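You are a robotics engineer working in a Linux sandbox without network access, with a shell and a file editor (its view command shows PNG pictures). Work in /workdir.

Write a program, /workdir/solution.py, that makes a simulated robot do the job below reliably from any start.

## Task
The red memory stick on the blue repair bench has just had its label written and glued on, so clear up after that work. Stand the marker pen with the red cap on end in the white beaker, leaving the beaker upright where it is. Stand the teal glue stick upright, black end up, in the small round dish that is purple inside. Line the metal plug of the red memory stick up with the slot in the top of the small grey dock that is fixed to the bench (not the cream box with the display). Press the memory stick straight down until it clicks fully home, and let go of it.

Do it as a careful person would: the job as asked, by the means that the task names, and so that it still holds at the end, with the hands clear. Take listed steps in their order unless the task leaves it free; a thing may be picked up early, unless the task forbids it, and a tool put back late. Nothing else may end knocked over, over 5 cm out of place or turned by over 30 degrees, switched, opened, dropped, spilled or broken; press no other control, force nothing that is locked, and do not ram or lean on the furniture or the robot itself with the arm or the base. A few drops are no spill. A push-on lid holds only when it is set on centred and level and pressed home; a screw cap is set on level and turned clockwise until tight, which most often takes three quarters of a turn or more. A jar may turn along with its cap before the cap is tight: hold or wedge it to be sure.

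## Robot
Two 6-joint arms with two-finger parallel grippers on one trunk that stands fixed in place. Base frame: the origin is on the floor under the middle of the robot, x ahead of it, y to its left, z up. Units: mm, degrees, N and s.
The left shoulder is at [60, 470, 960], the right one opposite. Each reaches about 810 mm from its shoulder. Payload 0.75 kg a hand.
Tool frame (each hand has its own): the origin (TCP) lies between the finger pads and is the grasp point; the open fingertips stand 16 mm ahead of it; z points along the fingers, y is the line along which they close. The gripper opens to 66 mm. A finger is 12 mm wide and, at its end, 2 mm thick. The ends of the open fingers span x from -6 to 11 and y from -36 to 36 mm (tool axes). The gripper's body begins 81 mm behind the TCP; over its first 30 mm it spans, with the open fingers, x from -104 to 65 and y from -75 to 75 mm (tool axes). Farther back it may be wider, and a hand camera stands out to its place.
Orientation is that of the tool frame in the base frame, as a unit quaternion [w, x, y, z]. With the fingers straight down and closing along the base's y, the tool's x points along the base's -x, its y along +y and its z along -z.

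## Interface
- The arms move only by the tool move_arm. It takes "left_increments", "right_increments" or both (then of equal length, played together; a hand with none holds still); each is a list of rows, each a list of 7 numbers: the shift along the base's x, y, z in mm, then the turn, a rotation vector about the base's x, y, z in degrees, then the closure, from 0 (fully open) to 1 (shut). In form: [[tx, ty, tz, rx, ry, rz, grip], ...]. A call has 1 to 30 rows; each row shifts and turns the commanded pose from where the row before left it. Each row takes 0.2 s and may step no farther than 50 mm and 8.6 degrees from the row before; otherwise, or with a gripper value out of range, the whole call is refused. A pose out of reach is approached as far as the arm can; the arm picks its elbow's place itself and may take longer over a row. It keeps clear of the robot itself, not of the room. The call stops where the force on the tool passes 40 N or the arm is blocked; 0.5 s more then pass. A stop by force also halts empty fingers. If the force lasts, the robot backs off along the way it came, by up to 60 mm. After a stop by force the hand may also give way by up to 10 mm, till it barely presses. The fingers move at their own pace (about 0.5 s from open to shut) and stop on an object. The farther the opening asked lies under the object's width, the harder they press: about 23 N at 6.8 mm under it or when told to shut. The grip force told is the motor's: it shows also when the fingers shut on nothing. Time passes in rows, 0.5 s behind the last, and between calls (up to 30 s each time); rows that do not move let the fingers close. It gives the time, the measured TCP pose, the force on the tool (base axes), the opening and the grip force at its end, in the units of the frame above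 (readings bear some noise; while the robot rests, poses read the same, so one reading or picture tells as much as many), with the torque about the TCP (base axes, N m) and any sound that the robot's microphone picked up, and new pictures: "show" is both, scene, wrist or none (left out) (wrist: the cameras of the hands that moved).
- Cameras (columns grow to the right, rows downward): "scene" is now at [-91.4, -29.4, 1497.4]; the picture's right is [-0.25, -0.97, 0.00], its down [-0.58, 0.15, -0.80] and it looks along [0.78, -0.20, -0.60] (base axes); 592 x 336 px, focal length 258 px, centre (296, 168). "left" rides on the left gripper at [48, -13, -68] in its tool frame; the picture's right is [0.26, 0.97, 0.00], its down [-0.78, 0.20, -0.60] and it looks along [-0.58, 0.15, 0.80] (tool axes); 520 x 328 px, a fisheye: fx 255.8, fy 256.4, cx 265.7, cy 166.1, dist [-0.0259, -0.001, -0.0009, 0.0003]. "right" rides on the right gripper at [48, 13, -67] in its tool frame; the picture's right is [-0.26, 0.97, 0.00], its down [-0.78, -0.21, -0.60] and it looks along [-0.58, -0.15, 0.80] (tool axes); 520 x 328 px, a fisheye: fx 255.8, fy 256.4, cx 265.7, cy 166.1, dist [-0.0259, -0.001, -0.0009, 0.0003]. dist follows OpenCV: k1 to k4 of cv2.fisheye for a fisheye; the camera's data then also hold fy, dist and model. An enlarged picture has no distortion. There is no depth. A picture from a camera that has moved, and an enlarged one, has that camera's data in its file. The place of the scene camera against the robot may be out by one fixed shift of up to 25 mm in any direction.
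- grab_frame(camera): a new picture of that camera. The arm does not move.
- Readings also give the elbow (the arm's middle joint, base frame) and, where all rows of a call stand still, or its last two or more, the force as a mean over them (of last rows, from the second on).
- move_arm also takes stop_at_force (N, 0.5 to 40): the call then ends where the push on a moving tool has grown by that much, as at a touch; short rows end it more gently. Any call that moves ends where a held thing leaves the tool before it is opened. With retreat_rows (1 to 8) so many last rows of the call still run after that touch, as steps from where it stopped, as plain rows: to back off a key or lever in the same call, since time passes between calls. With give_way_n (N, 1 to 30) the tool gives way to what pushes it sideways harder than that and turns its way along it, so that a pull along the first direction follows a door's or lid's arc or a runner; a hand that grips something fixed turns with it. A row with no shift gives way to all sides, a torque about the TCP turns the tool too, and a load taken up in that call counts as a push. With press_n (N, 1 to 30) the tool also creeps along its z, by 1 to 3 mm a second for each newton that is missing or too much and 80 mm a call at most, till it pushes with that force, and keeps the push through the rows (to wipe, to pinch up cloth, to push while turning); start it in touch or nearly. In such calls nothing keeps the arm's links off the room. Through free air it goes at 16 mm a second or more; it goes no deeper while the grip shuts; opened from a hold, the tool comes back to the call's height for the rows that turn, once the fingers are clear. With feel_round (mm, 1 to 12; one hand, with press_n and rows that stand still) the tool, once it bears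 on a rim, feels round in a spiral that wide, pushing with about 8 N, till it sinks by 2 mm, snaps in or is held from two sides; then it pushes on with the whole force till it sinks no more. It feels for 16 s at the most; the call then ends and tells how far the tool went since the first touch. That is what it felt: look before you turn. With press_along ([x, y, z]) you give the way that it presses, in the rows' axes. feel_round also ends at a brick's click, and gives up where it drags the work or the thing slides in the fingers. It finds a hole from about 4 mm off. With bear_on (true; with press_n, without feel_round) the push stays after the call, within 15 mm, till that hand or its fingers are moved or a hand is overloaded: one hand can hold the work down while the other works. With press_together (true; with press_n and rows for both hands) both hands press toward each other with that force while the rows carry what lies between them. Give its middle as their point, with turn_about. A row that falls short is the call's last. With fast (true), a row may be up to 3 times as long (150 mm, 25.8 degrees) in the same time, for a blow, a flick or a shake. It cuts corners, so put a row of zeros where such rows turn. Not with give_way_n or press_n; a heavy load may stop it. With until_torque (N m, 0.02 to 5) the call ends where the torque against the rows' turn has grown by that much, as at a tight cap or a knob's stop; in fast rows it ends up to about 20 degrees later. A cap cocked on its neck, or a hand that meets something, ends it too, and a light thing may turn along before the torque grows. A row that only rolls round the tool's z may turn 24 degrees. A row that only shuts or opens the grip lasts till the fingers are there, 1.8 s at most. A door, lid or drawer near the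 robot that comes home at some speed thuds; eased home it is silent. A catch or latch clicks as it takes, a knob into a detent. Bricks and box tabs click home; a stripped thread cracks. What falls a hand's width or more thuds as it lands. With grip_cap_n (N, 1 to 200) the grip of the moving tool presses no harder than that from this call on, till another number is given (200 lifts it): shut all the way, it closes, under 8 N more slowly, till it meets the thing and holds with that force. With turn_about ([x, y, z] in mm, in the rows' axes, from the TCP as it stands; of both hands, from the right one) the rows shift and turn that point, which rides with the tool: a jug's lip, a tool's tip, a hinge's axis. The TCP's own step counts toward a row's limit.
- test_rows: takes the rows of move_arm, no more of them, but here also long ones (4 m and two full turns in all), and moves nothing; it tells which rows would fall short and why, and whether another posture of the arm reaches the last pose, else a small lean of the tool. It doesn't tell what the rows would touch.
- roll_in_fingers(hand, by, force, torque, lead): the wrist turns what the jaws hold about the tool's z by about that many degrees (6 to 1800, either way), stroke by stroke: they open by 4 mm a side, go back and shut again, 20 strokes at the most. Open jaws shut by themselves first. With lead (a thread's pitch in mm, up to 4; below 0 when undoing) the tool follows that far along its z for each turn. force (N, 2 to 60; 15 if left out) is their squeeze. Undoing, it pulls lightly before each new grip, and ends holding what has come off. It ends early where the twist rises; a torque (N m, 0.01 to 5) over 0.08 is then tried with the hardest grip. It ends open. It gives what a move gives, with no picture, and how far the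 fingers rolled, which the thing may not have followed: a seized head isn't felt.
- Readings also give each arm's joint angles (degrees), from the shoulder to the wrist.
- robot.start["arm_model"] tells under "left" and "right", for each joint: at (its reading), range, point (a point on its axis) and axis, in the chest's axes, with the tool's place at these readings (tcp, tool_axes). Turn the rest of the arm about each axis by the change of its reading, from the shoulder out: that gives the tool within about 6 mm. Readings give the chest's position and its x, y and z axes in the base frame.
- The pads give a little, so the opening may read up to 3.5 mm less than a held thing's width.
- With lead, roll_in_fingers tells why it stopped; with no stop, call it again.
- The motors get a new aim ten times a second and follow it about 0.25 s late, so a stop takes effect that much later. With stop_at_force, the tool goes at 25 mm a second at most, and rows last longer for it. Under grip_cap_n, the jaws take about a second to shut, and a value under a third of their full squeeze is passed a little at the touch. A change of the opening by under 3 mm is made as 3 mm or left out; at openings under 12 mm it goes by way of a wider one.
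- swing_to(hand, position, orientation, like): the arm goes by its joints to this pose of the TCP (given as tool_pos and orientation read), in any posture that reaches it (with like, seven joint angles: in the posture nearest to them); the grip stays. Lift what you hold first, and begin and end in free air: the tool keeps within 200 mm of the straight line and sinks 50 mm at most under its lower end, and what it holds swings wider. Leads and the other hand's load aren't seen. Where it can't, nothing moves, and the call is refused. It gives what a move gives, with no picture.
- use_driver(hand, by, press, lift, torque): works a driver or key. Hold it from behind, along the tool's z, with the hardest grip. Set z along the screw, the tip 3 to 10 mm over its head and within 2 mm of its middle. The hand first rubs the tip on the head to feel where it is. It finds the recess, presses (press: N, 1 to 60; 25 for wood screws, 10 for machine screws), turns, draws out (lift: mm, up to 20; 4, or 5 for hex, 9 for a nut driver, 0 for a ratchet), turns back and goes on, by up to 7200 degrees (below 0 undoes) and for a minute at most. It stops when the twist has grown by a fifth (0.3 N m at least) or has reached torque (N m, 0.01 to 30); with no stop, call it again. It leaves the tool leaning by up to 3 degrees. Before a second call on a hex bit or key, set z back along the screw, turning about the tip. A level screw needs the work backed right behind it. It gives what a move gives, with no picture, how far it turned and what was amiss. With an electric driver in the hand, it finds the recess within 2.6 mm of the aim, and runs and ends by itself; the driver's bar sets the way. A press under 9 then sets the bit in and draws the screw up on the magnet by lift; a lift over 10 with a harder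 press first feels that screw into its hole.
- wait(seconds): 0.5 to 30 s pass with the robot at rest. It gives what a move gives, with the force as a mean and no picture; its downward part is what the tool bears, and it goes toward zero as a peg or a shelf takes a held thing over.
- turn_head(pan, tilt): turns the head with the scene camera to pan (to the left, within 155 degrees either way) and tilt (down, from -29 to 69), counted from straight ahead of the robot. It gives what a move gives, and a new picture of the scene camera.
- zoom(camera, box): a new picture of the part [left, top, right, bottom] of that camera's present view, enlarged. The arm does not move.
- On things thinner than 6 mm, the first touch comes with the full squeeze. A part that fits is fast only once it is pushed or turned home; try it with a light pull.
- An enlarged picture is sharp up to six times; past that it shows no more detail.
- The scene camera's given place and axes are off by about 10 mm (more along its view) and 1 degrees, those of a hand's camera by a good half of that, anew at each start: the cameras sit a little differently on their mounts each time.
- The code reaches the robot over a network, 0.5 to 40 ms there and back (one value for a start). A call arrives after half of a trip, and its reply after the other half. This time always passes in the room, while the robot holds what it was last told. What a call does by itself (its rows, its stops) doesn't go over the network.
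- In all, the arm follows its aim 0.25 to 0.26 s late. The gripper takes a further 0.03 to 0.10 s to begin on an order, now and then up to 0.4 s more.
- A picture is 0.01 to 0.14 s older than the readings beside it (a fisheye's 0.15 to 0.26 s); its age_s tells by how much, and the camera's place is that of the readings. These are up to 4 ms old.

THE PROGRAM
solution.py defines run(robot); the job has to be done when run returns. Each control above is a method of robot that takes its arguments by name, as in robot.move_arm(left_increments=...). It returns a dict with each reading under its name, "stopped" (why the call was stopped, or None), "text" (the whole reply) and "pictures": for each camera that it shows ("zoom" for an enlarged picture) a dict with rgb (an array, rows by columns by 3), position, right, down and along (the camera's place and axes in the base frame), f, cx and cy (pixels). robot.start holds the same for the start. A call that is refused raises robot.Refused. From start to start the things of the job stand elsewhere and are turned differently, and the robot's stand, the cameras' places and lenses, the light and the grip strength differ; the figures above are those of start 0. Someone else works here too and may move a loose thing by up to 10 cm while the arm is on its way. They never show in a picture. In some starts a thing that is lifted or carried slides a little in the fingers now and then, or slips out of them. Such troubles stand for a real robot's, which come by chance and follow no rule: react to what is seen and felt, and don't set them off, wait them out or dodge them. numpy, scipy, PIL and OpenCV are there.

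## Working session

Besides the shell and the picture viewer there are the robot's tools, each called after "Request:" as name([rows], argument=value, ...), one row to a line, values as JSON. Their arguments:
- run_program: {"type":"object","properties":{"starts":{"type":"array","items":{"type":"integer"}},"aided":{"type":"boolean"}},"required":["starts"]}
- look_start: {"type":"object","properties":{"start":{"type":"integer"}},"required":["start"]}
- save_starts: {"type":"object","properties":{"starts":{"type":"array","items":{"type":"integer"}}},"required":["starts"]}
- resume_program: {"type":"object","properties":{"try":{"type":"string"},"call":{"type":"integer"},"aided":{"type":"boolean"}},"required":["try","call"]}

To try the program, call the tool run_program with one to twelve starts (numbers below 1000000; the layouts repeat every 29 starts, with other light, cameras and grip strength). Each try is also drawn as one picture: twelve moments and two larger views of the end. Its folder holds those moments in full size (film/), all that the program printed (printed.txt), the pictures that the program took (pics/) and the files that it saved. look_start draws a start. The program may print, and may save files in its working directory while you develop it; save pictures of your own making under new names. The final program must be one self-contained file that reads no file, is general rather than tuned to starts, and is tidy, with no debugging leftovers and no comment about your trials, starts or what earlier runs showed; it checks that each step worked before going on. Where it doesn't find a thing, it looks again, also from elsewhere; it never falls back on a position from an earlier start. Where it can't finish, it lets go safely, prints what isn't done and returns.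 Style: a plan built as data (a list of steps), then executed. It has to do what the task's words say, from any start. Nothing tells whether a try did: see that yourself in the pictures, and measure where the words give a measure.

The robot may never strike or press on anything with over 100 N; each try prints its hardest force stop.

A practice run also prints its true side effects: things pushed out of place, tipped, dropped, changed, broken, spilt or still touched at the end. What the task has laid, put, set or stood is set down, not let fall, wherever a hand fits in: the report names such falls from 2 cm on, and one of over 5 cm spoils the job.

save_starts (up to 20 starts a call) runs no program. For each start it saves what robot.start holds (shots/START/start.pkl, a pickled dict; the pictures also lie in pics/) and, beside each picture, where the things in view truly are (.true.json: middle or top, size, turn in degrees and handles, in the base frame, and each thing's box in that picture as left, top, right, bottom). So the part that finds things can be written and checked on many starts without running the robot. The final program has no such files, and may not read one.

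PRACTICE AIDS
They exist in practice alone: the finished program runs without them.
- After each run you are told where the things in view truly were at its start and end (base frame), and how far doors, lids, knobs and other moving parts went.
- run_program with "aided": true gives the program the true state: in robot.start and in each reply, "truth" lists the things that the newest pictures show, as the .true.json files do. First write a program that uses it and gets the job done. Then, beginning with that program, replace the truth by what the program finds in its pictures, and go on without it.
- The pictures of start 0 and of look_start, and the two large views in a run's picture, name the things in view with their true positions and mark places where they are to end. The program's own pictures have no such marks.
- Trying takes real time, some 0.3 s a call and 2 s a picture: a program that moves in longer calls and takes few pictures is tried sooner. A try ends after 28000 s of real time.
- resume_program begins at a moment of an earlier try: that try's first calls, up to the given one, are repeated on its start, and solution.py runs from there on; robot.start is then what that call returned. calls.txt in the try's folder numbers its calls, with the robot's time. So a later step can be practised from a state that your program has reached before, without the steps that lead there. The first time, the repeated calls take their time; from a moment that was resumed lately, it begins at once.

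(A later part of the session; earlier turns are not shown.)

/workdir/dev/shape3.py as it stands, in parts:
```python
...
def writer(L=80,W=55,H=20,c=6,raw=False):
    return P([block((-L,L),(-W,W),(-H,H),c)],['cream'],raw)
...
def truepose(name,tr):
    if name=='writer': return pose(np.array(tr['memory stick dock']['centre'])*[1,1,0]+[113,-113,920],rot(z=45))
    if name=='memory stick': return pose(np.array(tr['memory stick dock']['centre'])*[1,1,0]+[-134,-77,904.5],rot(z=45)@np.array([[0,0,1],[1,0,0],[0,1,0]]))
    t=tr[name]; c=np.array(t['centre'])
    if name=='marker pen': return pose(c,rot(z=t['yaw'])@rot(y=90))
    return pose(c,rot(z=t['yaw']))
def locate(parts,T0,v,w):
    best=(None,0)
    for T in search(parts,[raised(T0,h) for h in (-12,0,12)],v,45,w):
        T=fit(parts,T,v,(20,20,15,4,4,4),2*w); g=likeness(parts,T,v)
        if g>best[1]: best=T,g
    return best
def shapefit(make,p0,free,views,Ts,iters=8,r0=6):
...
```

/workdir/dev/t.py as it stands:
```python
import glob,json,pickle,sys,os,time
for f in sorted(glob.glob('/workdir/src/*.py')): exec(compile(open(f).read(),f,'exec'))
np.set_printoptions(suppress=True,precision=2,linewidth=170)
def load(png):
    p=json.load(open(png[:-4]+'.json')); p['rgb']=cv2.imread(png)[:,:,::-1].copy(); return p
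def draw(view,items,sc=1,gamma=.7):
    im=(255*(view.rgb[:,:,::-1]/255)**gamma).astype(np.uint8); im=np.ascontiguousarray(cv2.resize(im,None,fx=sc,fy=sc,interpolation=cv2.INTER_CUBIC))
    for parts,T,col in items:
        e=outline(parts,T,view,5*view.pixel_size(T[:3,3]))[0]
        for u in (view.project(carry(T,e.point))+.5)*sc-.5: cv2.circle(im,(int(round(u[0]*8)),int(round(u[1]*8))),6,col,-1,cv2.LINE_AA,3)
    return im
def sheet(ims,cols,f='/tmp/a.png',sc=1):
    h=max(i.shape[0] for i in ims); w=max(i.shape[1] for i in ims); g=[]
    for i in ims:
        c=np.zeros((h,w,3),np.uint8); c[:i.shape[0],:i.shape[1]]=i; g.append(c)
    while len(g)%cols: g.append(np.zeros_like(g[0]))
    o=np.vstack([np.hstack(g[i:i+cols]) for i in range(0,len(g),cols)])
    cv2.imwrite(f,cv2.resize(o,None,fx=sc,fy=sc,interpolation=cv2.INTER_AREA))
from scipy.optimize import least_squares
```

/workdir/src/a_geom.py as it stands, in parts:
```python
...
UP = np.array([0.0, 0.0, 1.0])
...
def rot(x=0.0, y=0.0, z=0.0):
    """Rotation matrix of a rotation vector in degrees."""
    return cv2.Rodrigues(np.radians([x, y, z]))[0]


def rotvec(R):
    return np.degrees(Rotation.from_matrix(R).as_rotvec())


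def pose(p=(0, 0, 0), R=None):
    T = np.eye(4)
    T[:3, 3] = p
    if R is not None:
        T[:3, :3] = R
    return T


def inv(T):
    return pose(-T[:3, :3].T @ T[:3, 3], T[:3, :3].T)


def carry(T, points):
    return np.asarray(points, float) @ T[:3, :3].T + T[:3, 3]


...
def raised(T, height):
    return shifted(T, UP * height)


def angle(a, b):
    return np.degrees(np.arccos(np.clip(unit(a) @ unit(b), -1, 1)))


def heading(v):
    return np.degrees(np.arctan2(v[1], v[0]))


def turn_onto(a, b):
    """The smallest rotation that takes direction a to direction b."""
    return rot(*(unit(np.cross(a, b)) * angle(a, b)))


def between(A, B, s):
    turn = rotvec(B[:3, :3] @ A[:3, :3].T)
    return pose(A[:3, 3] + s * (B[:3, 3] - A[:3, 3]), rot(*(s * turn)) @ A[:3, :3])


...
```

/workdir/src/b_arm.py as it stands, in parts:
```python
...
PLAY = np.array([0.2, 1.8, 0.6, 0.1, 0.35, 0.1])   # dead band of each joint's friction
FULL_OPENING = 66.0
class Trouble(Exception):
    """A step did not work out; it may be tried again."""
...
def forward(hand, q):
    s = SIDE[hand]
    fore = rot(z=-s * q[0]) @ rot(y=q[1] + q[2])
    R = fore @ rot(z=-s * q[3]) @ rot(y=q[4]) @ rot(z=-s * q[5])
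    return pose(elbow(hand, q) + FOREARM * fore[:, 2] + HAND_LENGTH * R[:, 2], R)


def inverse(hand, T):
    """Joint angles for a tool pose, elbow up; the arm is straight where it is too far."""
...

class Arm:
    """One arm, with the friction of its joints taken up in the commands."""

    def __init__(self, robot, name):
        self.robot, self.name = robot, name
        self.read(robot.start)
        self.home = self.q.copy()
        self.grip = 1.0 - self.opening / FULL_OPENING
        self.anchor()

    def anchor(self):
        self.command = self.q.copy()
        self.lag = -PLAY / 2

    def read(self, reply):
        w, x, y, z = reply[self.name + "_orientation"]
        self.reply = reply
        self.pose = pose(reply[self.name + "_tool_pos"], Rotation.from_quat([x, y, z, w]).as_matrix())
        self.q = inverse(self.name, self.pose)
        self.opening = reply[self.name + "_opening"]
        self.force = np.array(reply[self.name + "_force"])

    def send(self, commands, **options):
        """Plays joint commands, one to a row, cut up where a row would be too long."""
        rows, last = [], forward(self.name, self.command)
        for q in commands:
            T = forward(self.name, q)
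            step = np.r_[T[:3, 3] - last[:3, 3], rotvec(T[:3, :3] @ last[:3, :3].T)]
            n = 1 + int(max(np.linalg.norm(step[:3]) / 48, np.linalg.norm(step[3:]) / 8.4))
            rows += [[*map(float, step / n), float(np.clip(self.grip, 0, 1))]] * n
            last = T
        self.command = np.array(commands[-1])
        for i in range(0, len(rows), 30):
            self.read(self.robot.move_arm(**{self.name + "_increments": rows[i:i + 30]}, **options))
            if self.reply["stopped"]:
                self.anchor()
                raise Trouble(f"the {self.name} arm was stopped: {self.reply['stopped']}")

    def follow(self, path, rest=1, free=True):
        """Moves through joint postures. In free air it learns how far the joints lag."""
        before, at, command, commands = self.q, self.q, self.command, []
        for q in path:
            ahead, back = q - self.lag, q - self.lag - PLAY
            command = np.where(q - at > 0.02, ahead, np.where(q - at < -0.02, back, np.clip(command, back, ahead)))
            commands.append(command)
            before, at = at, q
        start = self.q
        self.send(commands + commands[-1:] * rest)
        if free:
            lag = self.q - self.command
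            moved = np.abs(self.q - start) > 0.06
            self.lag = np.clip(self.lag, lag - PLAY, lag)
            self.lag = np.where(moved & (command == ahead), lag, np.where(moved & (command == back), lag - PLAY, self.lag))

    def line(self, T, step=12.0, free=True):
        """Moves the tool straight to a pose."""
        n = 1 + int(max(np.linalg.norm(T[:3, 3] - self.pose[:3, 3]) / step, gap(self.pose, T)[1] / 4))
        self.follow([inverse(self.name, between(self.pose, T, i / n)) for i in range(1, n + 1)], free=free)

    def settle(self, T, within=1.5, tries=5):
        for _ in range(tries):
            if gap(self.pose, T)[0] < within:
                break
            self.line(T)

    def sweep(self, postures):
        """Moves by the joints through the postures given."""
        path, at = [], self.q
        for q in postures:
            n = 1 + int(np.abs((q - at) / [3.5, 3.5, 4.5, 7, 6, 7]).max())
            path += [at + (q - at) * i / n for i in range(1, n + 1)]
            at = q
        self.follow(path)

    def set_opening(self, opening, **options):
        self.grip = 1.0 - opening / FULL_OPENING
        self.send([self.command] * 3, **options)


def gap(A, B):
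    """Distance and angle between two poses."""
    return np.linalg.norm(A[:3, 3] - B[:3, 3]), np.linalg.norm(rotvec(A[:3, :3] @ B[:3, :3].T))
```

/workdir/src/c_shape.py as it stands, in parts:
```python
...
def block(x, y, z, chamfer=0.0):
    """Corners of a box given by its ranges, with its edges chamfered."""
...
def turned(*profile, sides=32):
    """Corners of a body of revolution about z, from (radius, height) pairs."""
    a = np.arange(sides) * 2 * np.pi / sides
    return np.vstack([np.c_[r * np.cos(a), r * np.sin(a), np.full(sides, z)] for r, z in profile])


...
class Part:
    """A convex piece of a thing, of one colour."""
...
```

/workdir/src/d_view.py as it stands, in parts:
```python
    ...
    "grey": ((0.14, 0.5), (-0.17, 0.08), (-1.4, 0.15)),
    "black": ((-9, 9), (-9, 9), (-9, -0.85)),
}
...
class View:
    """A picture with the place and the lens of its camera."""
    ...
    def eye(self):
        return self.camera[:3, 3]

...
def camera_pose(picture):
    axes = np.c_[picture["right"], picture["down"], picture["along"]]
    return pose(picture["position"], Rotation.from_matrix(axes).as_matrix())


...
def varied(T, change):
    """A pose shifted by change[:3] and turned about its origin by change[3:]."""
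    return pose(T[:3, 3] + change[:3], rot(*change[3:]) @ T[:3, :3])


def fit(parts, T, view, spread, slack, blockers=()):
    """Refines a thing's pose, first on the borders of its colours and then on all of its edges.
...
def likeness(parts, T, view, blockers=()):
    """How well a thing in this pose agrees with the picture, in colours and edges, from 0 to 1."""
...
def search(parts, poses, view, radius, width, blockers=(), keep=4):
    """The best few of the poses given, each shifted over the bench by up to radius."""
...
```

View /tmp/a.png

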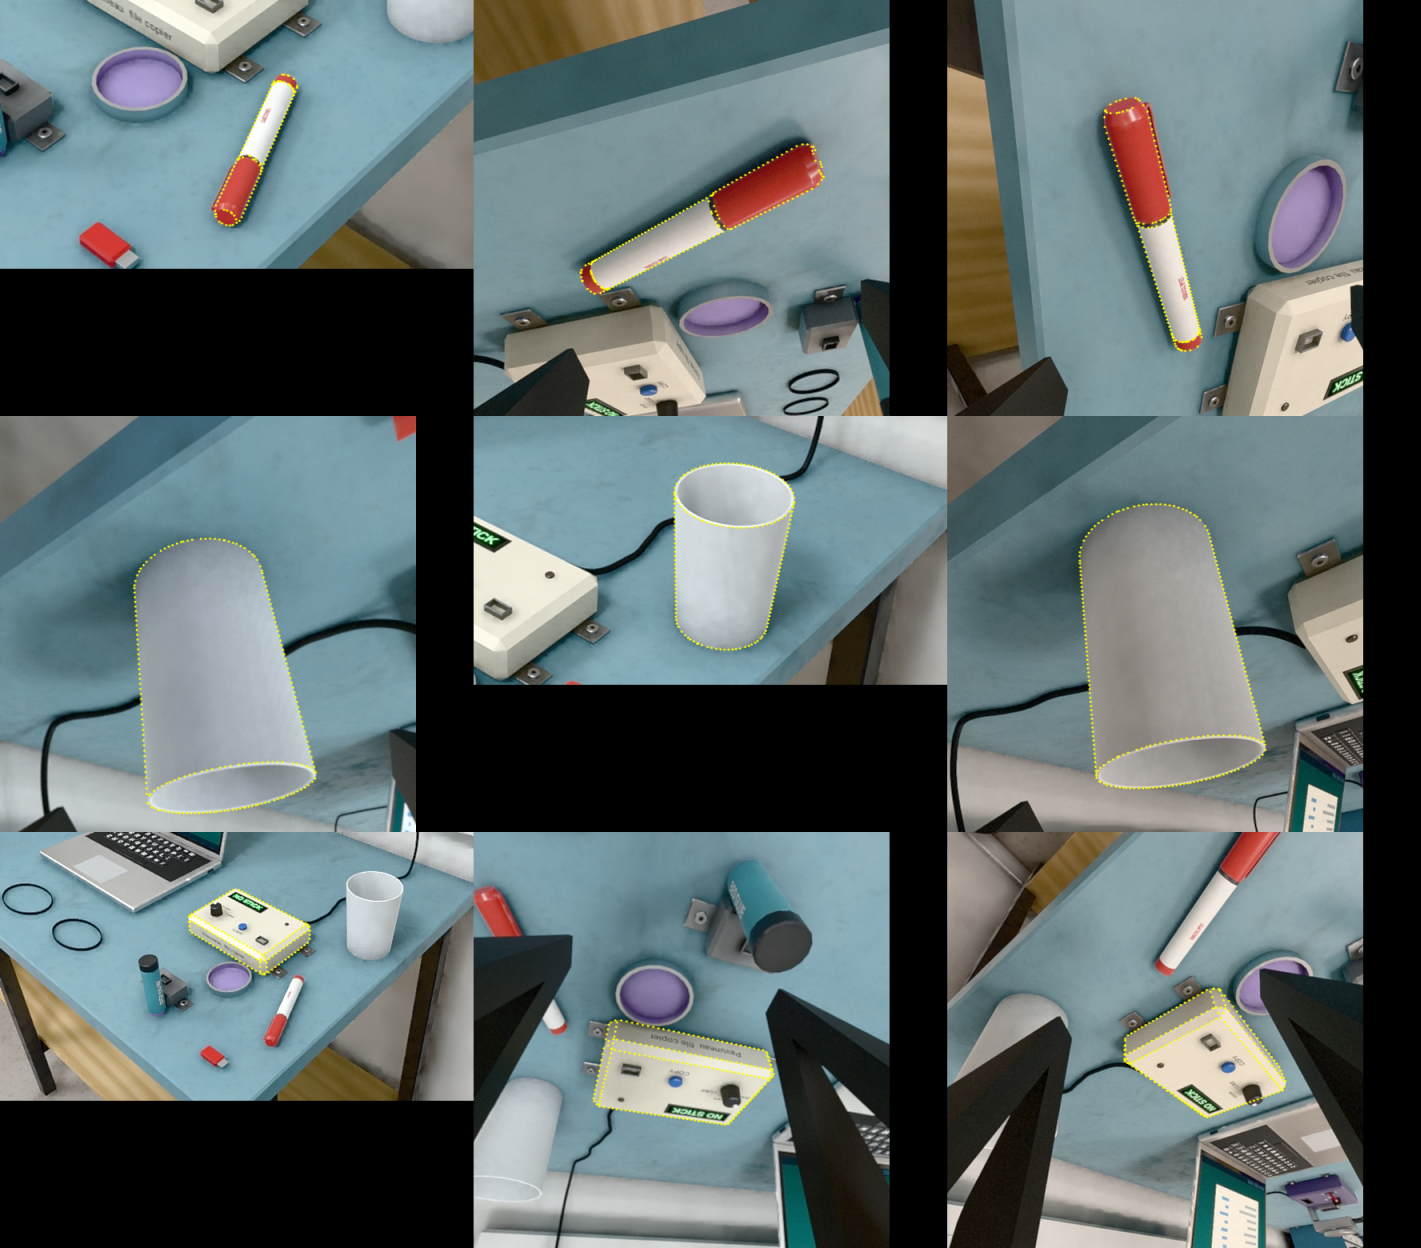

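```bash
cd /workdir && python - <<'E'
s=open('/workdir/src/d_view.py').read()
s=s.replace('''    "black": (''','''    "metal": ((0.1, 0.6), (-0.25, 0.1), (-9, 9)),
    "black": (''')
open('/workdir/src/d_view.py','w').write(s)
E
cat > src/e_things.py <<'E'
# ------------------------------------------------------------------ things

BENCH_TOP = 900.0
FINGER_TIP = 16.0
LYING = np.array([[0.0, 0.0, 1.0], [1.0, 0.0, 0.0], [0.0, 1.0, 0.0]])   # z along the bench, y up


class Thing:
    """A thing on the bench: its parts about its middle, the ways it can rest, and where it is."""

    def __init__(self, name, parts, rests, bulk=None, fixed=False):
        self.name, self.parts, self.rests, self.fixed = name, parts, rests, fixed
        self.corners = np.vstack([part.corners for part in parts])
        self.bulk = bulk or parts
        self.radius = np.linalg.norm(self.corners, axis=1).max()
        self.grain = np.clip(self.radius / 9, 3.0, 10.0)
        self.pose = None

    def resting(self, place, R):
        """The pose in which it rests on the bench at this place when turned so."""
        return pose([place[0], place[1], BENCH_TOP - (self.corners @ R[2]).min()], R)

    def ways_to_rest(self, place):
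        return [self.resting(place, rot(z=yaw) @ R) for R, yaws in self.rests for yaw in yaws]

    def levelled(self, T):
        """The axes of the resting pose that is nearest to a pose."""
        up = min((R[2] for R, _ in self.rests), key=lambda up: angle(up, T[2, :3]))
        return turn_onto(T[:3, :3] @ up, UP) @ T[:3, :3]


def make_things():
    upright, round_about, half_round = (np.eye(3), [0]), range(0, 360, 10), range(0, 180, 10)
    return {
        "box": Thing("cream box", [Part("cream", block((-90, 90), (-60, 60), (-20, 20), 7))], [(np.eye(3), half_round)],
                     [Part(None, block((-90, 90), (-60, 60), (-20, 20))), Part(None, block((-80, 80), (-50, 50), (20, 34))),
                      Part(None, block((-112, 112), (-50, 50), (-20, -13)))], fixed=True),
        "beaker": Thing("beaker", [Part("white", turned((36.2, -60), (44, 60)))], [upright]),
        "glue": Thing("glue stick", [Part(None, turned((11.8, -49), (11.8, -43.8))),
                                     Part("teal", turned((12.85, -43.8), (12.85, 37.4))),
                                     Part("black", turned((13.15, 37.4), (13.15, 49)))], [upright, (LYING, round_about)]),
        "dish": Thing("dish", [Part(None, turned((35, -6), (35, 6))),
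                               Part("purple", turned((31.9, 5.8), (31.9, 6.05)))], [upright]),
        "dock": Thing("dock", [Part("grey", block((-30, 30), (-20, 20), (-15, 10), 3)),
                               Part(None, block((-9.4, 9.4), (-5.85, 5.85), (10, 15)))], [(np.eye(3), half_round)],
                      [Part(None, block((-30, 30), (-20, 20), (-15, 10), 3)), Part(None, block((-9.4, 9.4), (-5.85, 5.85), (10, 15))),
                       Part(None, block((-50, 50), (-13, 13), (-15, -8)))], fixed=True),
        "pen": Thing("marker pen", [Part("red", turned((8.7, -67.5), (8.7, -59.7))),
                                    Part("white", turned((8.7, -59.7), (8.7, 18.6))),
                                    Part("red", turned((9.15, 20.8), (9.15, 63.3), (7, 67.5)))], [(LYING, round_about)]),
        "stick": Thing("memory stick", [Part("red", block((-9, 9), (-4.5, 4.5), (-11.5, 20.5), 2)),
                                        Part("metal", block((-6, 6), (-2.25, 2.25), (-20.5, -11.5)))],
                       [(LYING, round_about)]),
    }


def finger_parts(opening):
    """The front and the rear pieces of both fingers, in the tool frame."""
    tip = [(x, y, FINGER_TIP) for x in (-4.9, 4.9) for y in (0, 1.7)]
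    middle = [(-18.5, 3.8, -22), (16.4, 3.8, -22), (-14.5, 18.8, -22), (12.5, 18.8, -22)]
    root = [(x, y, -75) for x in (-34, 32) for y in (9, 34)]
    return [[Part("black", (np.array(piece) + [0, opening / 2, 0]) * [1, side, 1], creases=False) for side in (-1, 1)]
            for piece in (tip + middle, middle + root)]


E
cat > dev/bias.py <<'E'
exec(open('/workdir/dev/shape3.py').read().split("if __name__")[0])
TH=make_things(); names={'marker pen':'pen','rinsing beaker':'beaker','bed glue dauber':'glue','glue dish':'dish','memory stick':'stick','memory stick dock':'dock','writer':'box'}
def calibrate(v,opening):
    front,rear=finger_parts(opening); best=(None,0)
    for T in search(front,[raised(np.eye(4),h) for h in range(-18,19,3)],v,16,2.0,keep=3):
        for _ in range(2): T=fit(front,T,v,(6,6,6,.5,.5,.5),4,[(p,T) for p in rear])
        g=likeness(front,T,v,[(p,T) for p in rear])
        if g>best[1]: best=T,g
    return best
ims=[]
for s in (3,12,20,22,23,26):
    o=pickle.load(open(f'runs/010_start{s}/out.pkl','rb')); tr={t['name']:t for t in o[0]['truth']}
    E=[e for e in o if e['tag'].startswith('wide')]
    if s in (3,12,20,23): E+=[dict(e,tag='011') for e in pickle.load(open(f'runs/011_start{s}/out.pkl','rb')) if not e['zoom'] and e['open']>60]
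    for h in ('left','right'):
        K=[]
        for e in E:
            if e['cam']!=h: continue
            C=inv(e['pose'])@camera_pose(e['pic']); t=time.time(); T,g=calibrate(View(e['pic'],C),e['open']); K.append((g,T))
            print('  cal',s,h,round(g,2),T[:3,3],rotvec(T[:3,:3]),round(time.time()-t,2)) if s in (3,22) else 0
        M=inv(max(K,key=lambda k:k[0])[1]); print('CAL',s,h,np.std([k[1][:3,3] for k in K],0),[round(k[0],2) for k in K])
        for e in E:
            if e['cam']!=h: continue
            v=View(e['pic'],e['pose']@M@inv(e['pose'])@camera_pose(e['pic']))
            bl=[(p,e['pose']) for P_ in finger_parts(e['open']) for p in P_]
            O=truepose('memory stick dock',tr); parts=[]
            for n in ('rinsing beaker','bed glue dauber','glue dish','memory stick dock','marker pen','memory stick'):
                T=inv(O)@truepose(n,tr); parts+=[Part(p.colour,carry(T,p.corners)) for p in TH[names[n]].parts]
            best=(None,0)
            for T in search(parts,[varied(O,np.array([0,0,hh,0,0,y])) for hh in (-15,0,15) for y in (-4,0,4)],v,40,8,bl,keep=2):
                for _ in range(2): T=fit(parts,T,v,(20,20,20,4,4,4),12,bl)
                g=likeness(parts,T,v,bl)
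                if g>best[1]: best=T,g
            T,g=best; true=O@inv(T)@e['pose']
            W=truepose('writer',tr); W=T@inv(O)@W; Wf=fit(TH['box'].parts,W,v,(20,20,.1,.1,.1,.1),20,bl); 
            print(s,h[0],round(g,2),'q',e['q'].round(),'dp',(true[:3,3]-e['pose'][:3,3]).round(1),'base',rotvec(true[:3,:3]@e['pose'][:3,:3].T).round(1),'tool',rotvec(e['pose'][:3,:3].T@true[:3,:3]).round(1),'box',(inv(T)@Wf)[:2,3].round(1))
            ims.append(draw(v,[(parts,T,(0,255,255)),(TH['box'].parts,Wf,(0,0,255))]))
sheet(ims[:9],3)
E
python dev/bias.py
```

```text
  cal 3 left 0.94 [11.06  0.31 -9.55] [ 0.33 -0.06  0.15] 0.2
  cal 3 left 0.92 [10.96  0.79 -9.85] [0.44 0.   0.41] 0.19
  cal 3 left 0.94 [ 10.75   0.5  -10.25] [0.4  0.29 0.41] 0.19
  cal 3 left 0.98 [ 10.57   0.62 -10.96] [0.4  0.3  0.47] 0.19
CAL 3 left [0.19 0.18 0.53] [0.94, 0.92, 0.94, 0.98]
3 l 0.75 q [ 17. -12. 121.  44.  32. -59.] dp [-0.6  8.   6.4] base [-2.1  0.1  3. ] tool [-1.3 -1.4 -3.1] box [ -0.9 177.4]
3 l 0.71 q [ 33.  -1. 108.  18.  30. -25.] dp [-1.7  5.1  6.2] base [-2.6  0.4  2.2] tool [-0.1 -1.5 -3.1] box [ -0.2 177.7]
3 l 0.79 q [ 55.  -3. 102.  -6.  52.  12.] dp [-5.2  0.2  3.7] base [-2.9  1.7  1.3] tool [ 2.2 -0.8 -2.7] box [  0.3 178. ]
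3 l 0.76 q [ 41.  48.  15.   1. 109.  -3.] dp [-5.7 -0.3  2.2] base [-2.5  0.5  0.4] tool [ 2.1 -1.4 -0.8] box [  0.2 179. ]
  cal 3 right 0.99 [2.78 1.39 1.08] [-0.62  0.14  0.11] 0.21
  cal 3 right 0.9 [3.21 1.42 1.27] [-0.54  0.35  0.18] 0.21
  cal 3 right 0.96 [2.72 1.11 1.1 ] [-0.45  0.02  0.11] 0.21
  cal 3 right 1.0 [3.93 1.08 0.91] [-0.58  0.01  0.07] 0.21
CAL 3 right [0.48 0.16 0.13] [0.99, 0.9, 0.96, 1.0]
3 r 0.82 q [ 48.   4. 102.  -3.  39.   4.] dp [-0.7 -4.8 -4.2] base [-2.2  0.2  0.5] tool [ 0.8  1.7 -1.2] box [ -0.5 180. ]
3 r 0.78 q [49.  5. 96. -4. 44. 76.] dp [-1.8  0.6 -3.7] base [-2.2  0.2  0.5] tool [ 1.9 -0.3 -1.2] box [-18.3 181.6]
3 r 0.75 q [ 33.  -7. 107.  -9.  36.  13.] dp [-0.7 -3.4 -8.1] base [-1.3  0.1  0.4] tool [ 0.5  0.7 -1.1] box [-22.2 179.2]
3 r 0.74 q [ 43.  47.  16.  -4. 109.  21.] dp [-2.8 -4.6 -3.1] base [-1.7  0.7 -0.5] tool [1.4 1.3 0.3] box [ -0.1 152.3]
CAL 12 left [0.05 0.08 0.18] [0.95, 0.96, 0.97, 0.98]
12 l 0.66 q [ 17. -18. 128.  44.  32. -58.] dp [-9.   0.5 -2.1] base [0.3 1.2 0.1] tool [ 0.3  1.1 -0.6] box [ -5.5 182.2]
12 l 0.64 q [ 29.   2. 104.  22.  32. -31.] dp [-1.3  2.6 -5.2] base [ 0.8  1.5 -0.7] tool [0.8 1.6 0.2] box [  0.9 182.4]
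12 l 0.78 q [ 55.  -4. 102.  -6.  51.  12.] dp [ 1.2  6.4 -3.5] base [1.7 1.2 0.1] tool [-0.4  2.   0.1] box [  0.2 181.1]
12 l 0.74 q [ 41.  48.  15.   0. 108.  -4.] dp [-4.   8.5 -4.4] base [1.8 1.6 0. ] tool [-0.1  2.4 -0. ] box [  0.6 180.9]
CAL 12 right [0.3  0.59 0.29] [0.96, 0.93, 0.96, 0.98]
12 r 0.8 q [ 41.   3. 103.   3.  40.  -6.] dp [-3.3 -2.2  2.5] base [ 2.7  0.2 -1. ] tool [-1.1 -1.7  2. ] box [ -1.3 180.4]
12 r 0.82 q [44.  4. 97.  1. 44. 69.] dp [-4.9  0.2  3.7] base [ 2.8  0.5 -0.6] tool [-2.   0.9  1.9] box [ -0.7 180.3]
12 r 0.67 q [19. -1. 99.  7. 36. -9.] dp [-2.  -2.5  4.7] base [ 2.2  0.4 -1.1] tool [-0.7 -0.6  2.3] box [ -1.7 179.4]
12 r 0.79 q [ 43.  46.  18.  -4. 108.  21.] dp [-6.4 -2.2 -0.3] base [2.8 0.5 0.5] tool [-2.8 -0.5  0. ] box [  1.4 151.1]
CAL 20 left [0.18 0.09 0.21] [0.91, 0.95, 1.0, 1.0]
20 l 0.71 q [ 22. -16. 126.  39.  29. -52.] dp [-6.8  0.5  1. ] base [ 2.  -2.9  0.2] tool [-2.4 -0.6  2.5] box [ -1.  179.9]
20 l 0.72 q [ 40.  -4. 112.   8.  27. -11.] dp [-6.4 -5.3  3.3] base [ 0.8 -3.2 -1. ] tool [-1.3 -1.7  2.7] box [ -0.1 178.5]
20 l 0.77 q [ 55.  -3. 101.  -6.  52.  12.] dp [-5.3 -6.8  3.2] base [-0.1 -2.9 -1.3] tool [-1.1 -2.1  2.1] box [  0.4 177.7]
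20 l 0.7 q [ 42.  47.  17.   0. 108.  -3.] dp [-3.8 -4.3  0.5] base [ 0.4 -2.7 -0.4] tool [-2.1 -1.6  0.7] box [  0.6 178.6]
CAL 20 right [0.25 0.46 0.35] [0.97, 0.92, 0.91, 0.97]
20 r 0.71 q [ 32.   4. 100.  11.  42. -19.] dp [-1.4 -0.8 -2.4] base [-1.8  0.1  1.2] tool [ 0.3  1.3 -1.7] box [-26.9 180.3]
20 r 0.8 q [35.  5. 96.  7. 45. 57.] dp [-1.1 -0.4  0.4] base [-1.1  0.5  1.5] tool [ 0.9  0.8 -1.5] box [ -1.  179.8]
20 r 0.64 q [20.  1. 97.  7. 37. -9.] dp [  5.8  -1.9 -14.6] base [-0.   2.   1.5] tool [-1.6  1.9 -0.4] box [ -8.8 180.6]
20 r 0.74 q [ 43.  49.  11.  -4. 111.  21.] dp [-2.7 -2.9 -1.5] base [-1.2  0.1  0.5] tool [ 1.   0.5 -0.7] box [ -0.2 151.1]
  cal 22 left 0.96 [ 4.92 -5.3   1.04] [ 0.42  0.31 -0.25] 0.22
  cal 22 left 0.98 [ 4.6  -5.45  0.78] [ 0.28  0.57 -0.38] 0.21
CAL 22 left [0.16 0.08 0.13] [0.96, 0.98]
22 l 0.65 q [  6. -35. 139.  38.  46. -58.] dp [0.9 2.  3.7] base [-4.1  1.8  2.1] tool [ 1.5 -1.6 -4.4] box [  0.5 178. ]
22 l 0.72 q [ 68. -41. 133. -12.  61.  26.] dp [-6.7  6.5 -0.9] base [-0.9  3.9  2.5] tool [ 1.7  2.1 -3.9] box [ -0.  180.8]
  cal 22 right 0.96 [-2.87  1.3  16.26] [ 0.19  0.37 -0.08] 0.21
  cal 22 right 0.98 [-2.1   1.61 16.44] [ 0.08  0.36 -0.05] 0.2
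  cal 22 right 0.96 [-3.33  1.15 16.45] [-0.01  0.31 -0.13] 0.2
CAL 22 right [0.51 0.19 0.09] [0.96, 0.98, 0.96]
22 r 0.82 q [ 74.  15.  86. -21.  49.  39.] dp [-15.2   6.1   5.9] base [3.4 0.3 1.1] tool [-2.8 -2.2  0.6] box [ -3.5 181.1]
22 r 0.81 q [ 76.  17.  79. -21.  54. 109.] dp [-15.   10.3   9.1] base [3.6 0.5 1.3] tool [-3.2  2.2  0.6] box [ -2.2 181.8]
22 r 0.73 q [ 63.  -6. 105. -36.  48.  54.] dp [-15.1   6.   -0.4] base [ 3.6 -0.4  2.1] tool [-3.7 -1.9  0.7] box [ -1.5 180.1]
CAL 23 left [0.12 0.16 0.18] [0.93, 0.95, 0.96, 0.97]
23 l 0.73 q [ 29. -15. 124.  30.  24. -39.] dp [-5.7 -3.7 -5.4] base [ 3.  -0.2 -1.1] tool [-0.6  2.   2.4] box [ -0.2 183.1]
23 l 0.71 q [ 39.   0. 107.   8.  28. -11.] dp [-3.3 -2.4 -4.9] base [ 3.  -0.8 -1.3] tool [-0.9  1.6  2.8] box [  0.1 181.6]
23 l 0.79 q [ 55.  -4. 102.  -6.  52.  12.] dp [ 0.3  1.4 -0.1] base [ 2.8 -1.6 -0.3] tool [-2.5  0.8  1.8] box [ -0.  180.4]
23 l 0.74 q [ 41.  44.  21.   1. 105.  -3.] dp [-3.5  2.1  0.1] base [ 3.5 -1.3  2. ] tool [-3.7  1.5 -1.5] box [  0.  180.8]
CAL 23 right [0.48 0.46 0.27] [0.93, 0.96, 0.95, 0.98]
23 r 0.76 q [45.  8. 95.  0. 41. -1.] dp [-6.5  1.4 -0.2] base [ 0.4 -2.3  1.1] tool [ 0.5 -1.9 -1.6] box [-23.1 180.2]
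23 r 0.78 q [47. 10. 89. -2. 46. 73.] dp [-5.8  4.8  2.8] base [ 0.3 -1.6  1.3] tool [-1.3 -0.4 -1.6] box [  0.1 179.2]
23 r 0.75 q [ 28.  -4. 104.  -3.  35.   4.] dp [-6.2  0.2 -1. ] base [-0.1 -2.2  1.3] tool [-0.2 -1.9 -1.6] box [  0.4 179.5]
23 r 0.81 q [ 43.  44.  21.  -4. 106.  21.] dp [-5.9  4.7  0.3] base [ 0.3 -1.7  1.6] tool [ 0.  -1.7 -1.6] box [ -0.3 179.4]
CAL 26 left [0.06 0.14 0.07] [0.93, 0.96, 0.98]
26 l 0.72 q [ 36.  -5. 115.  19.  22. -24.] dp [-2.   4.2 -0.7] base [0.  1.5 0.4] tool [ 0.4  1.1 -1.1] box [  0.9 179.2]
26 l 0.72 q [ 41.   4. 101.   6.  29.  -8.] dp [-2.3  4.5 -1.3] base [0.1 1.3 0.7] tool [ 0.1  1.  -1.1] box [  1. 180.]
26 l 0.77 q [53.  6. 91. -5. 54. 11.] dp [-2.1  4.6 -0.6] base [0.5 0.9 1.1] tool [-0.3  1.  -1.1] box [  0.6 180.7]
CAL 26 right [0.53 0.18 0.16] [0.95, 0.94, 0.96]
26 r 0.83 q [ 29.  12.  90.  13.  45. -23.] dp [-2.4 -3.2  2.3] base [ 0.7 -0.   0.2] tool [-0.5 -0.5  0.1] box [  1.6 180. ]
26 r 0.85 q [31. 12. 86. 11. 48. 52.] dp [-0.9 -1.1  4.9] base [1.3 0.8 0.8] tool [-0.9  1.5  0.2] box [  1.4 179.1]
26 r 0.82 q [ 21.  -5. 104.   4.  35.  -6.] dp [-3.1 -3.2 -2. ] base [ 1.  -0.4  0.3] tool [-0.7 -0.7  0.3] box [  0.  179.9]
```

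```bash
cd /workdir && cp src/b_arm.py dev/old_b_arm.py && python - <<'E'
s=open('/workdir/src/b_arm.py').read()
head=s[:s.index('class Arm:')]
open('/workdir/src/b_arm.py','w').write(head+'''class Arm:
    """One arm. Its pose is the motors' reading, corrected by what the hand camera has seen."""

    def __init__(self, robot, name):
        self.robot, self.name = robot, name
        self.shift, self.twist = np.zeros(3), np.eye(3)
        self.mount = None                 # correction of the camera's place on the hand
        self.held, self.hold = None, None   # the thing in the fingers and its pose in the tool frame
        self.read(robot.start)
        self.camera = inv(self.measured) @ camera_pose(robot.start["pictures"][name])
        self.parked = np.r_[min(self.q[0], 20.0), self.q[1:]]
        self.grip = 1.0 - self.opening / FULL_OPENING
        self.anchor()

    def anchor(self):
        self.command = self.q.copy()
        self.lag = -PLAY / 2

    def read(self, reply):
        w, x, y, z = reply[self.name + "_orientation"]
        self.reply = reply
        self.measured = pose(reply[self.name + "_tool_pos"], Rotation.from_quat([x, y, z, w]).as_matrix())
        self.q = inverse(self.name, self.measured)
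        self.opening = reply[self.name + "_opening"]

    @property
    def pose(self):
        return self.corrected(self.measured)

    def corrected(self, T):
        return pose(T[:3, 3] + self.shift, self.twist @ T[:3, :3])

    def posture(self, T):
        return inverse(self.name, pose(T[:3, 3] - self.shift, self.twist.T @ T[:3, :3]))

    def truly_at(self, T):
        self.shift, self.twist = T[:3, 3] - self.measured[:3, 3], T[:3, :3] @ self.measured[:3, :3].T

    def send(self, commands, **options):
        """Plays joint commands, one to a row, cut up where a row would be too long."""
        rows, last = [], forward(self.name, self.command)
        for q in commands:
            T = forward(self.name, q)
            step = np.r_[T[:3, 3] - last[:3, 3], rotvec(T[:3, :3] @ last[:3, :3].T)]
            n = 1 + int(max(np.linalg.norm(step[:3]) / 48, np.linalg.norm(step[3:]) / 8.4))
            rows += [[*map(float, step / n), float(np.clip(self.grip, 0, 1))]] * n
            last = T
        self.command = np.array(commands[-1])
        for i in range(0, len(rows), 30):
            self.read(self.robot.move_arm(**{self.name + "_increments": rows[i:i + 30]}, **options))
            if self.reply["stopped"]:
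                self.anchor()
                raise Trouble(f"the {self.name} arm was stopped: {self.reply['stopped']}")

    def follow(self, path, free=True):
        """Moves through joint postures. In free air it learns how far the joints lag."""
        start, at, command, commands = self.q, self.q, self.command, []
        for q in path:
            ahead, back = q - self.lag, q - self.lag - PLAY
            command = np.where(q - at > 0.02, ahead, np.where(q - at < -0.02, back, np.clip(command, back, ahead)))
            commands.append(command)
            at = q
        self.send(commands + commands[-1:] * 2)
        if free:
            lag, moved = self.q - self.command, np.abs(self.q - start) > 0.06
            self.lag = np.where(moved & (command == ahead), lag,
                                np.where(moved & (command == back), lag - PLAY, np.clip(self.lag, lag - PLAY, lag)))

    def line(self, T, step=12.0, free=True):
        """Moves the tool straight to a pose."""
        distance, turn = gap(self.pose, T)
        n = 1 + int(max(distance / step, turn / 4))
        self.follow([self.posture(between(self.pose, T, i / n)) for i in range(1, n + 1)], free)

    def settle(self, T, within=1.0, tries=4):
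        for _ in range(tries):
            self.line(T)
            if gap(self.pose, T)[0] < within:
                break

    def set_opening(self, opening):
        self.grip = 1.0 - opening / FULL_OPENING
        self.send([self.command] * 3)


def by_joints(*postures):
    """The postures along a way that leads evenly through the ones given."""
    path = []
    for a, b in zip(postures, postures[1:]):
        n = 1 + int(np.abs((b - a) / [3, 3, 4, 6, 5, 6]).max())
        path += [a + (b - a) * i / n for i in range(1, n + 1)]
    return path


''')
s=open('/workdir/src/a_geom.py').read()
s=s.replace('''def between(A''','''def gap(A, B):
    """Distance and angle between two poses."""
    return np.linalg.norm(A[:3, 3] - B[:3, 3]), np.linalg.norm(rotvec(A[:3, :3] @ B[:3, :3].T))


def between(A''')
open('/workdir/src/a_geom.py','w').write(s)
E
cat > dev/box.py <<'E'
exec(open('/workdir/dev/shape3.py').read().split("if __name__")[0])
V=[];Ts=[]
for s in (3,12,20,23):
    o=pickle.load(open(f'runs/010_start{s}/out.pkl','rb')); tr={t['name']:t for t in o[0]['truth']}
    for e in [e for e in pickle.load(open(f'runs/011_start{s}/out.pkl','rb')) if e['zoom'] and e['open']>60]+[o[0]]:
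        v=View(e['pic']); T0=pose(np.array(tr['memory stick dock']['centre'])*[1,1,0]+[127,-127,920],rot(z=45))
        T,g=locate(writer(90,60,20,7),T0,v,10); V.append(v);Ts.append(T); print(round(g,2),end=' ')
shapefit(writer,dict(L=90,W=60,H=20,c=7),['W','H','c'],V,Ts,r0=7)
shapefit(writer,dict(L=90,W=60,H=20,c=8),['W','H','c'],V[0::3]+V[1::3],Ts[0::3]+Ts[1::3],r0=7)
# scene camera: tilt and height from the box, then the others on the plane
TH=make_things(); names={'marker pen':'pen','rinsing beaker':'beaker','bed glue dauber':'glue','glue dish':'dish','memory stick':'stick','memory stick dock':'dock'}
for s in (3,12,20,22,23,26):
    o=pickle.load(open(f'runs/010_start{s}/out.pkl','rb')); tr={t['name']:t for t in o[0]['truth']}
    v=View(o[0]['pic']); B=TH['box']; T0=pose(np.array(tr['memory stick dock']['centre'])*[1,1,0]+[127.3,-127.3,920],rot(z=45))
    T=search(B.parts,[T0],v,60,10)[0]
    for _ in range(2): T=fit(B.parts,T,v,(30,30,30,2,2,3),15)
    F=B.resting(T[:3,3],B.levelled(T))@inv(T); print(s,'dz',(T[2,3]-920).round(1),rotvec(F[:3,:3]),'yaw',round(heading(T[:3,0]),1)); v.camera=F@v.camera; Bp=F@T
    for n,k in names.items():
        th=TH[k]; G=Bp@inv(T0)@truepose(n,tr); c=search(th.parts,[G],v,20,th.grain)
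        if not c: print('   ',k,'none'); continue
        U=fit(th.parts,c[0],v,(20,20,.3,.3,.3,10),2*th.grain); U2=fit(th.parts,U,v,(20,20,30,2,2,10),2*th.grain)
        print('   ',k,(U[:3,3]-G[:3,3]).round(1),round(likeness(th.parts,U,v),2),'free dz',(U2[2,3]-G[2,3]).round(1),end=';')
    print()
E
python dev/box.py
```

```text
0.98 0.86 0.93 0.86 0.84 0.96 0.83 0.69 0.94 0.94 0.9 0.97 {'L': 90.0, 'W': 60.1, 'H': 20.12, 'c': 7.12} rms 0.34
{'L': 90.0, 'W': 60.11, 'H': 20.11, 'c': 7.11} rms 0.35
3 dz 29.4 [1.47 0.29 0.  ] yaw 44.8
    pen [-0.4 -0.7 -0. ] 0.93 free dz -1.7;    beaker [1.1 0.1 0. ] 0.91 free dz -0.2;    glue [-0.4 -1.4 -0. ] 0.79 free dz -12.1;    dish [ 0.2 -0.2 -0. ] 0.86 free dz -3.5;    stick [ 0.8 -0.7 -0. ] 0.86 free dz -8.0;    dock [ 0.2 -0.6 -0. ] 0.7 free dz 0.5;
12 dz 27.1 [-0.67  0.78 -0.  ] yaw 45.6
    pen [ 0.2  1.2 -0. ] 0.92 free dz -0.4;    beaker [1.5 1.2 0. ] 0.86 free dz -0.1;    glue [ 0.4 -1.9 -0. ] 0.85 free dz -15.6;    dish [ 0.3 -1.1 -0. ] 0.86 free dz -6.6;    stick [ 1.  -0.7 -0. ] 0.87 free dz -10.1;    dock [ 0.5 -0.7 -0. ] 0.7 free dz -1.3;
20 dz 31.8 [-0.35  0.52  0.  ] yaw 44.8
    pen [-0.5 -0.1 -0. ] 0.93 free dz -0.0;    beaker [ 1.7 -0.1  0. ] 0.84 free dz 15.3;    glue [-0.7 -1.3 -0. ] 0.86 free dz -11.4;    dish [ 0.8 -0.8 -0. ] 0.86 free dz -3.2;    stick [ 0.8 -0.5 -0. ] 0.86 free dz -4.4;    dock [ 0.2 -0.4 -0. ] 0.7 free dz -1.3;
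22 dz 20.4 [-0.46 -1.1  -0.  ] yaw 45.5
    pen [-0.5  0.2 -0. ] 0.94 free dz -3.6;    beaker [ 0.5  1.3 -0. ] 0.92 free dz -1.6;    glue [-0.4 -1.1 -0. ] 0.89 free dz -9.3;    dish [-0.1 -0.2 -0. ] 0.74 free dz -2.3;    stick [ 0.8 -1.1 -0. ] 0.89 free dz -1.9;    dock [ 0.4 -0.8 -0. ] 0.74 free dz -3.6;
23 dz 1.2 [ 0.35 -0.8  -0.  ] yaw 44.6
    pen [ 0.4 -1.2 -0. ] 0.93 free dz -2.1;    beaker [1.7 0.3 0. ] 0.89 free dz 0.2;    glue [ 1.9 -1.  -0. ] 0.82 free dz -13.9;    dish [ 0.2 -1.  -0. ] 0.91 free dz -4.4;    stick [ 0.8 -0.8 -0. ] 0.87 free dz -5.7;    dock [12.7 11.  -0. ] 0.44 free dz -0.9;
26 dz 25.9 [-0.03  0.8   0.  ] yaw 44.6
    pen [ 2.1  0.8 -0. ] 0.98 free dz -3.3;    beaker [1.3 0.7 0. ] 0.97 free dz 0.4;    glue [ 0.6 -0.7 -0. ] 0.88 free dz -14.5;    dish [ 0.6  0.4 -0. ] 0.92 free dz -2.0;    stick [ 1.1 -0.6 -0. ] 0.86 free dz -7.4;    dock [ 0.5 -0.3 -0. ] 0.47 free dz -1.1;
```

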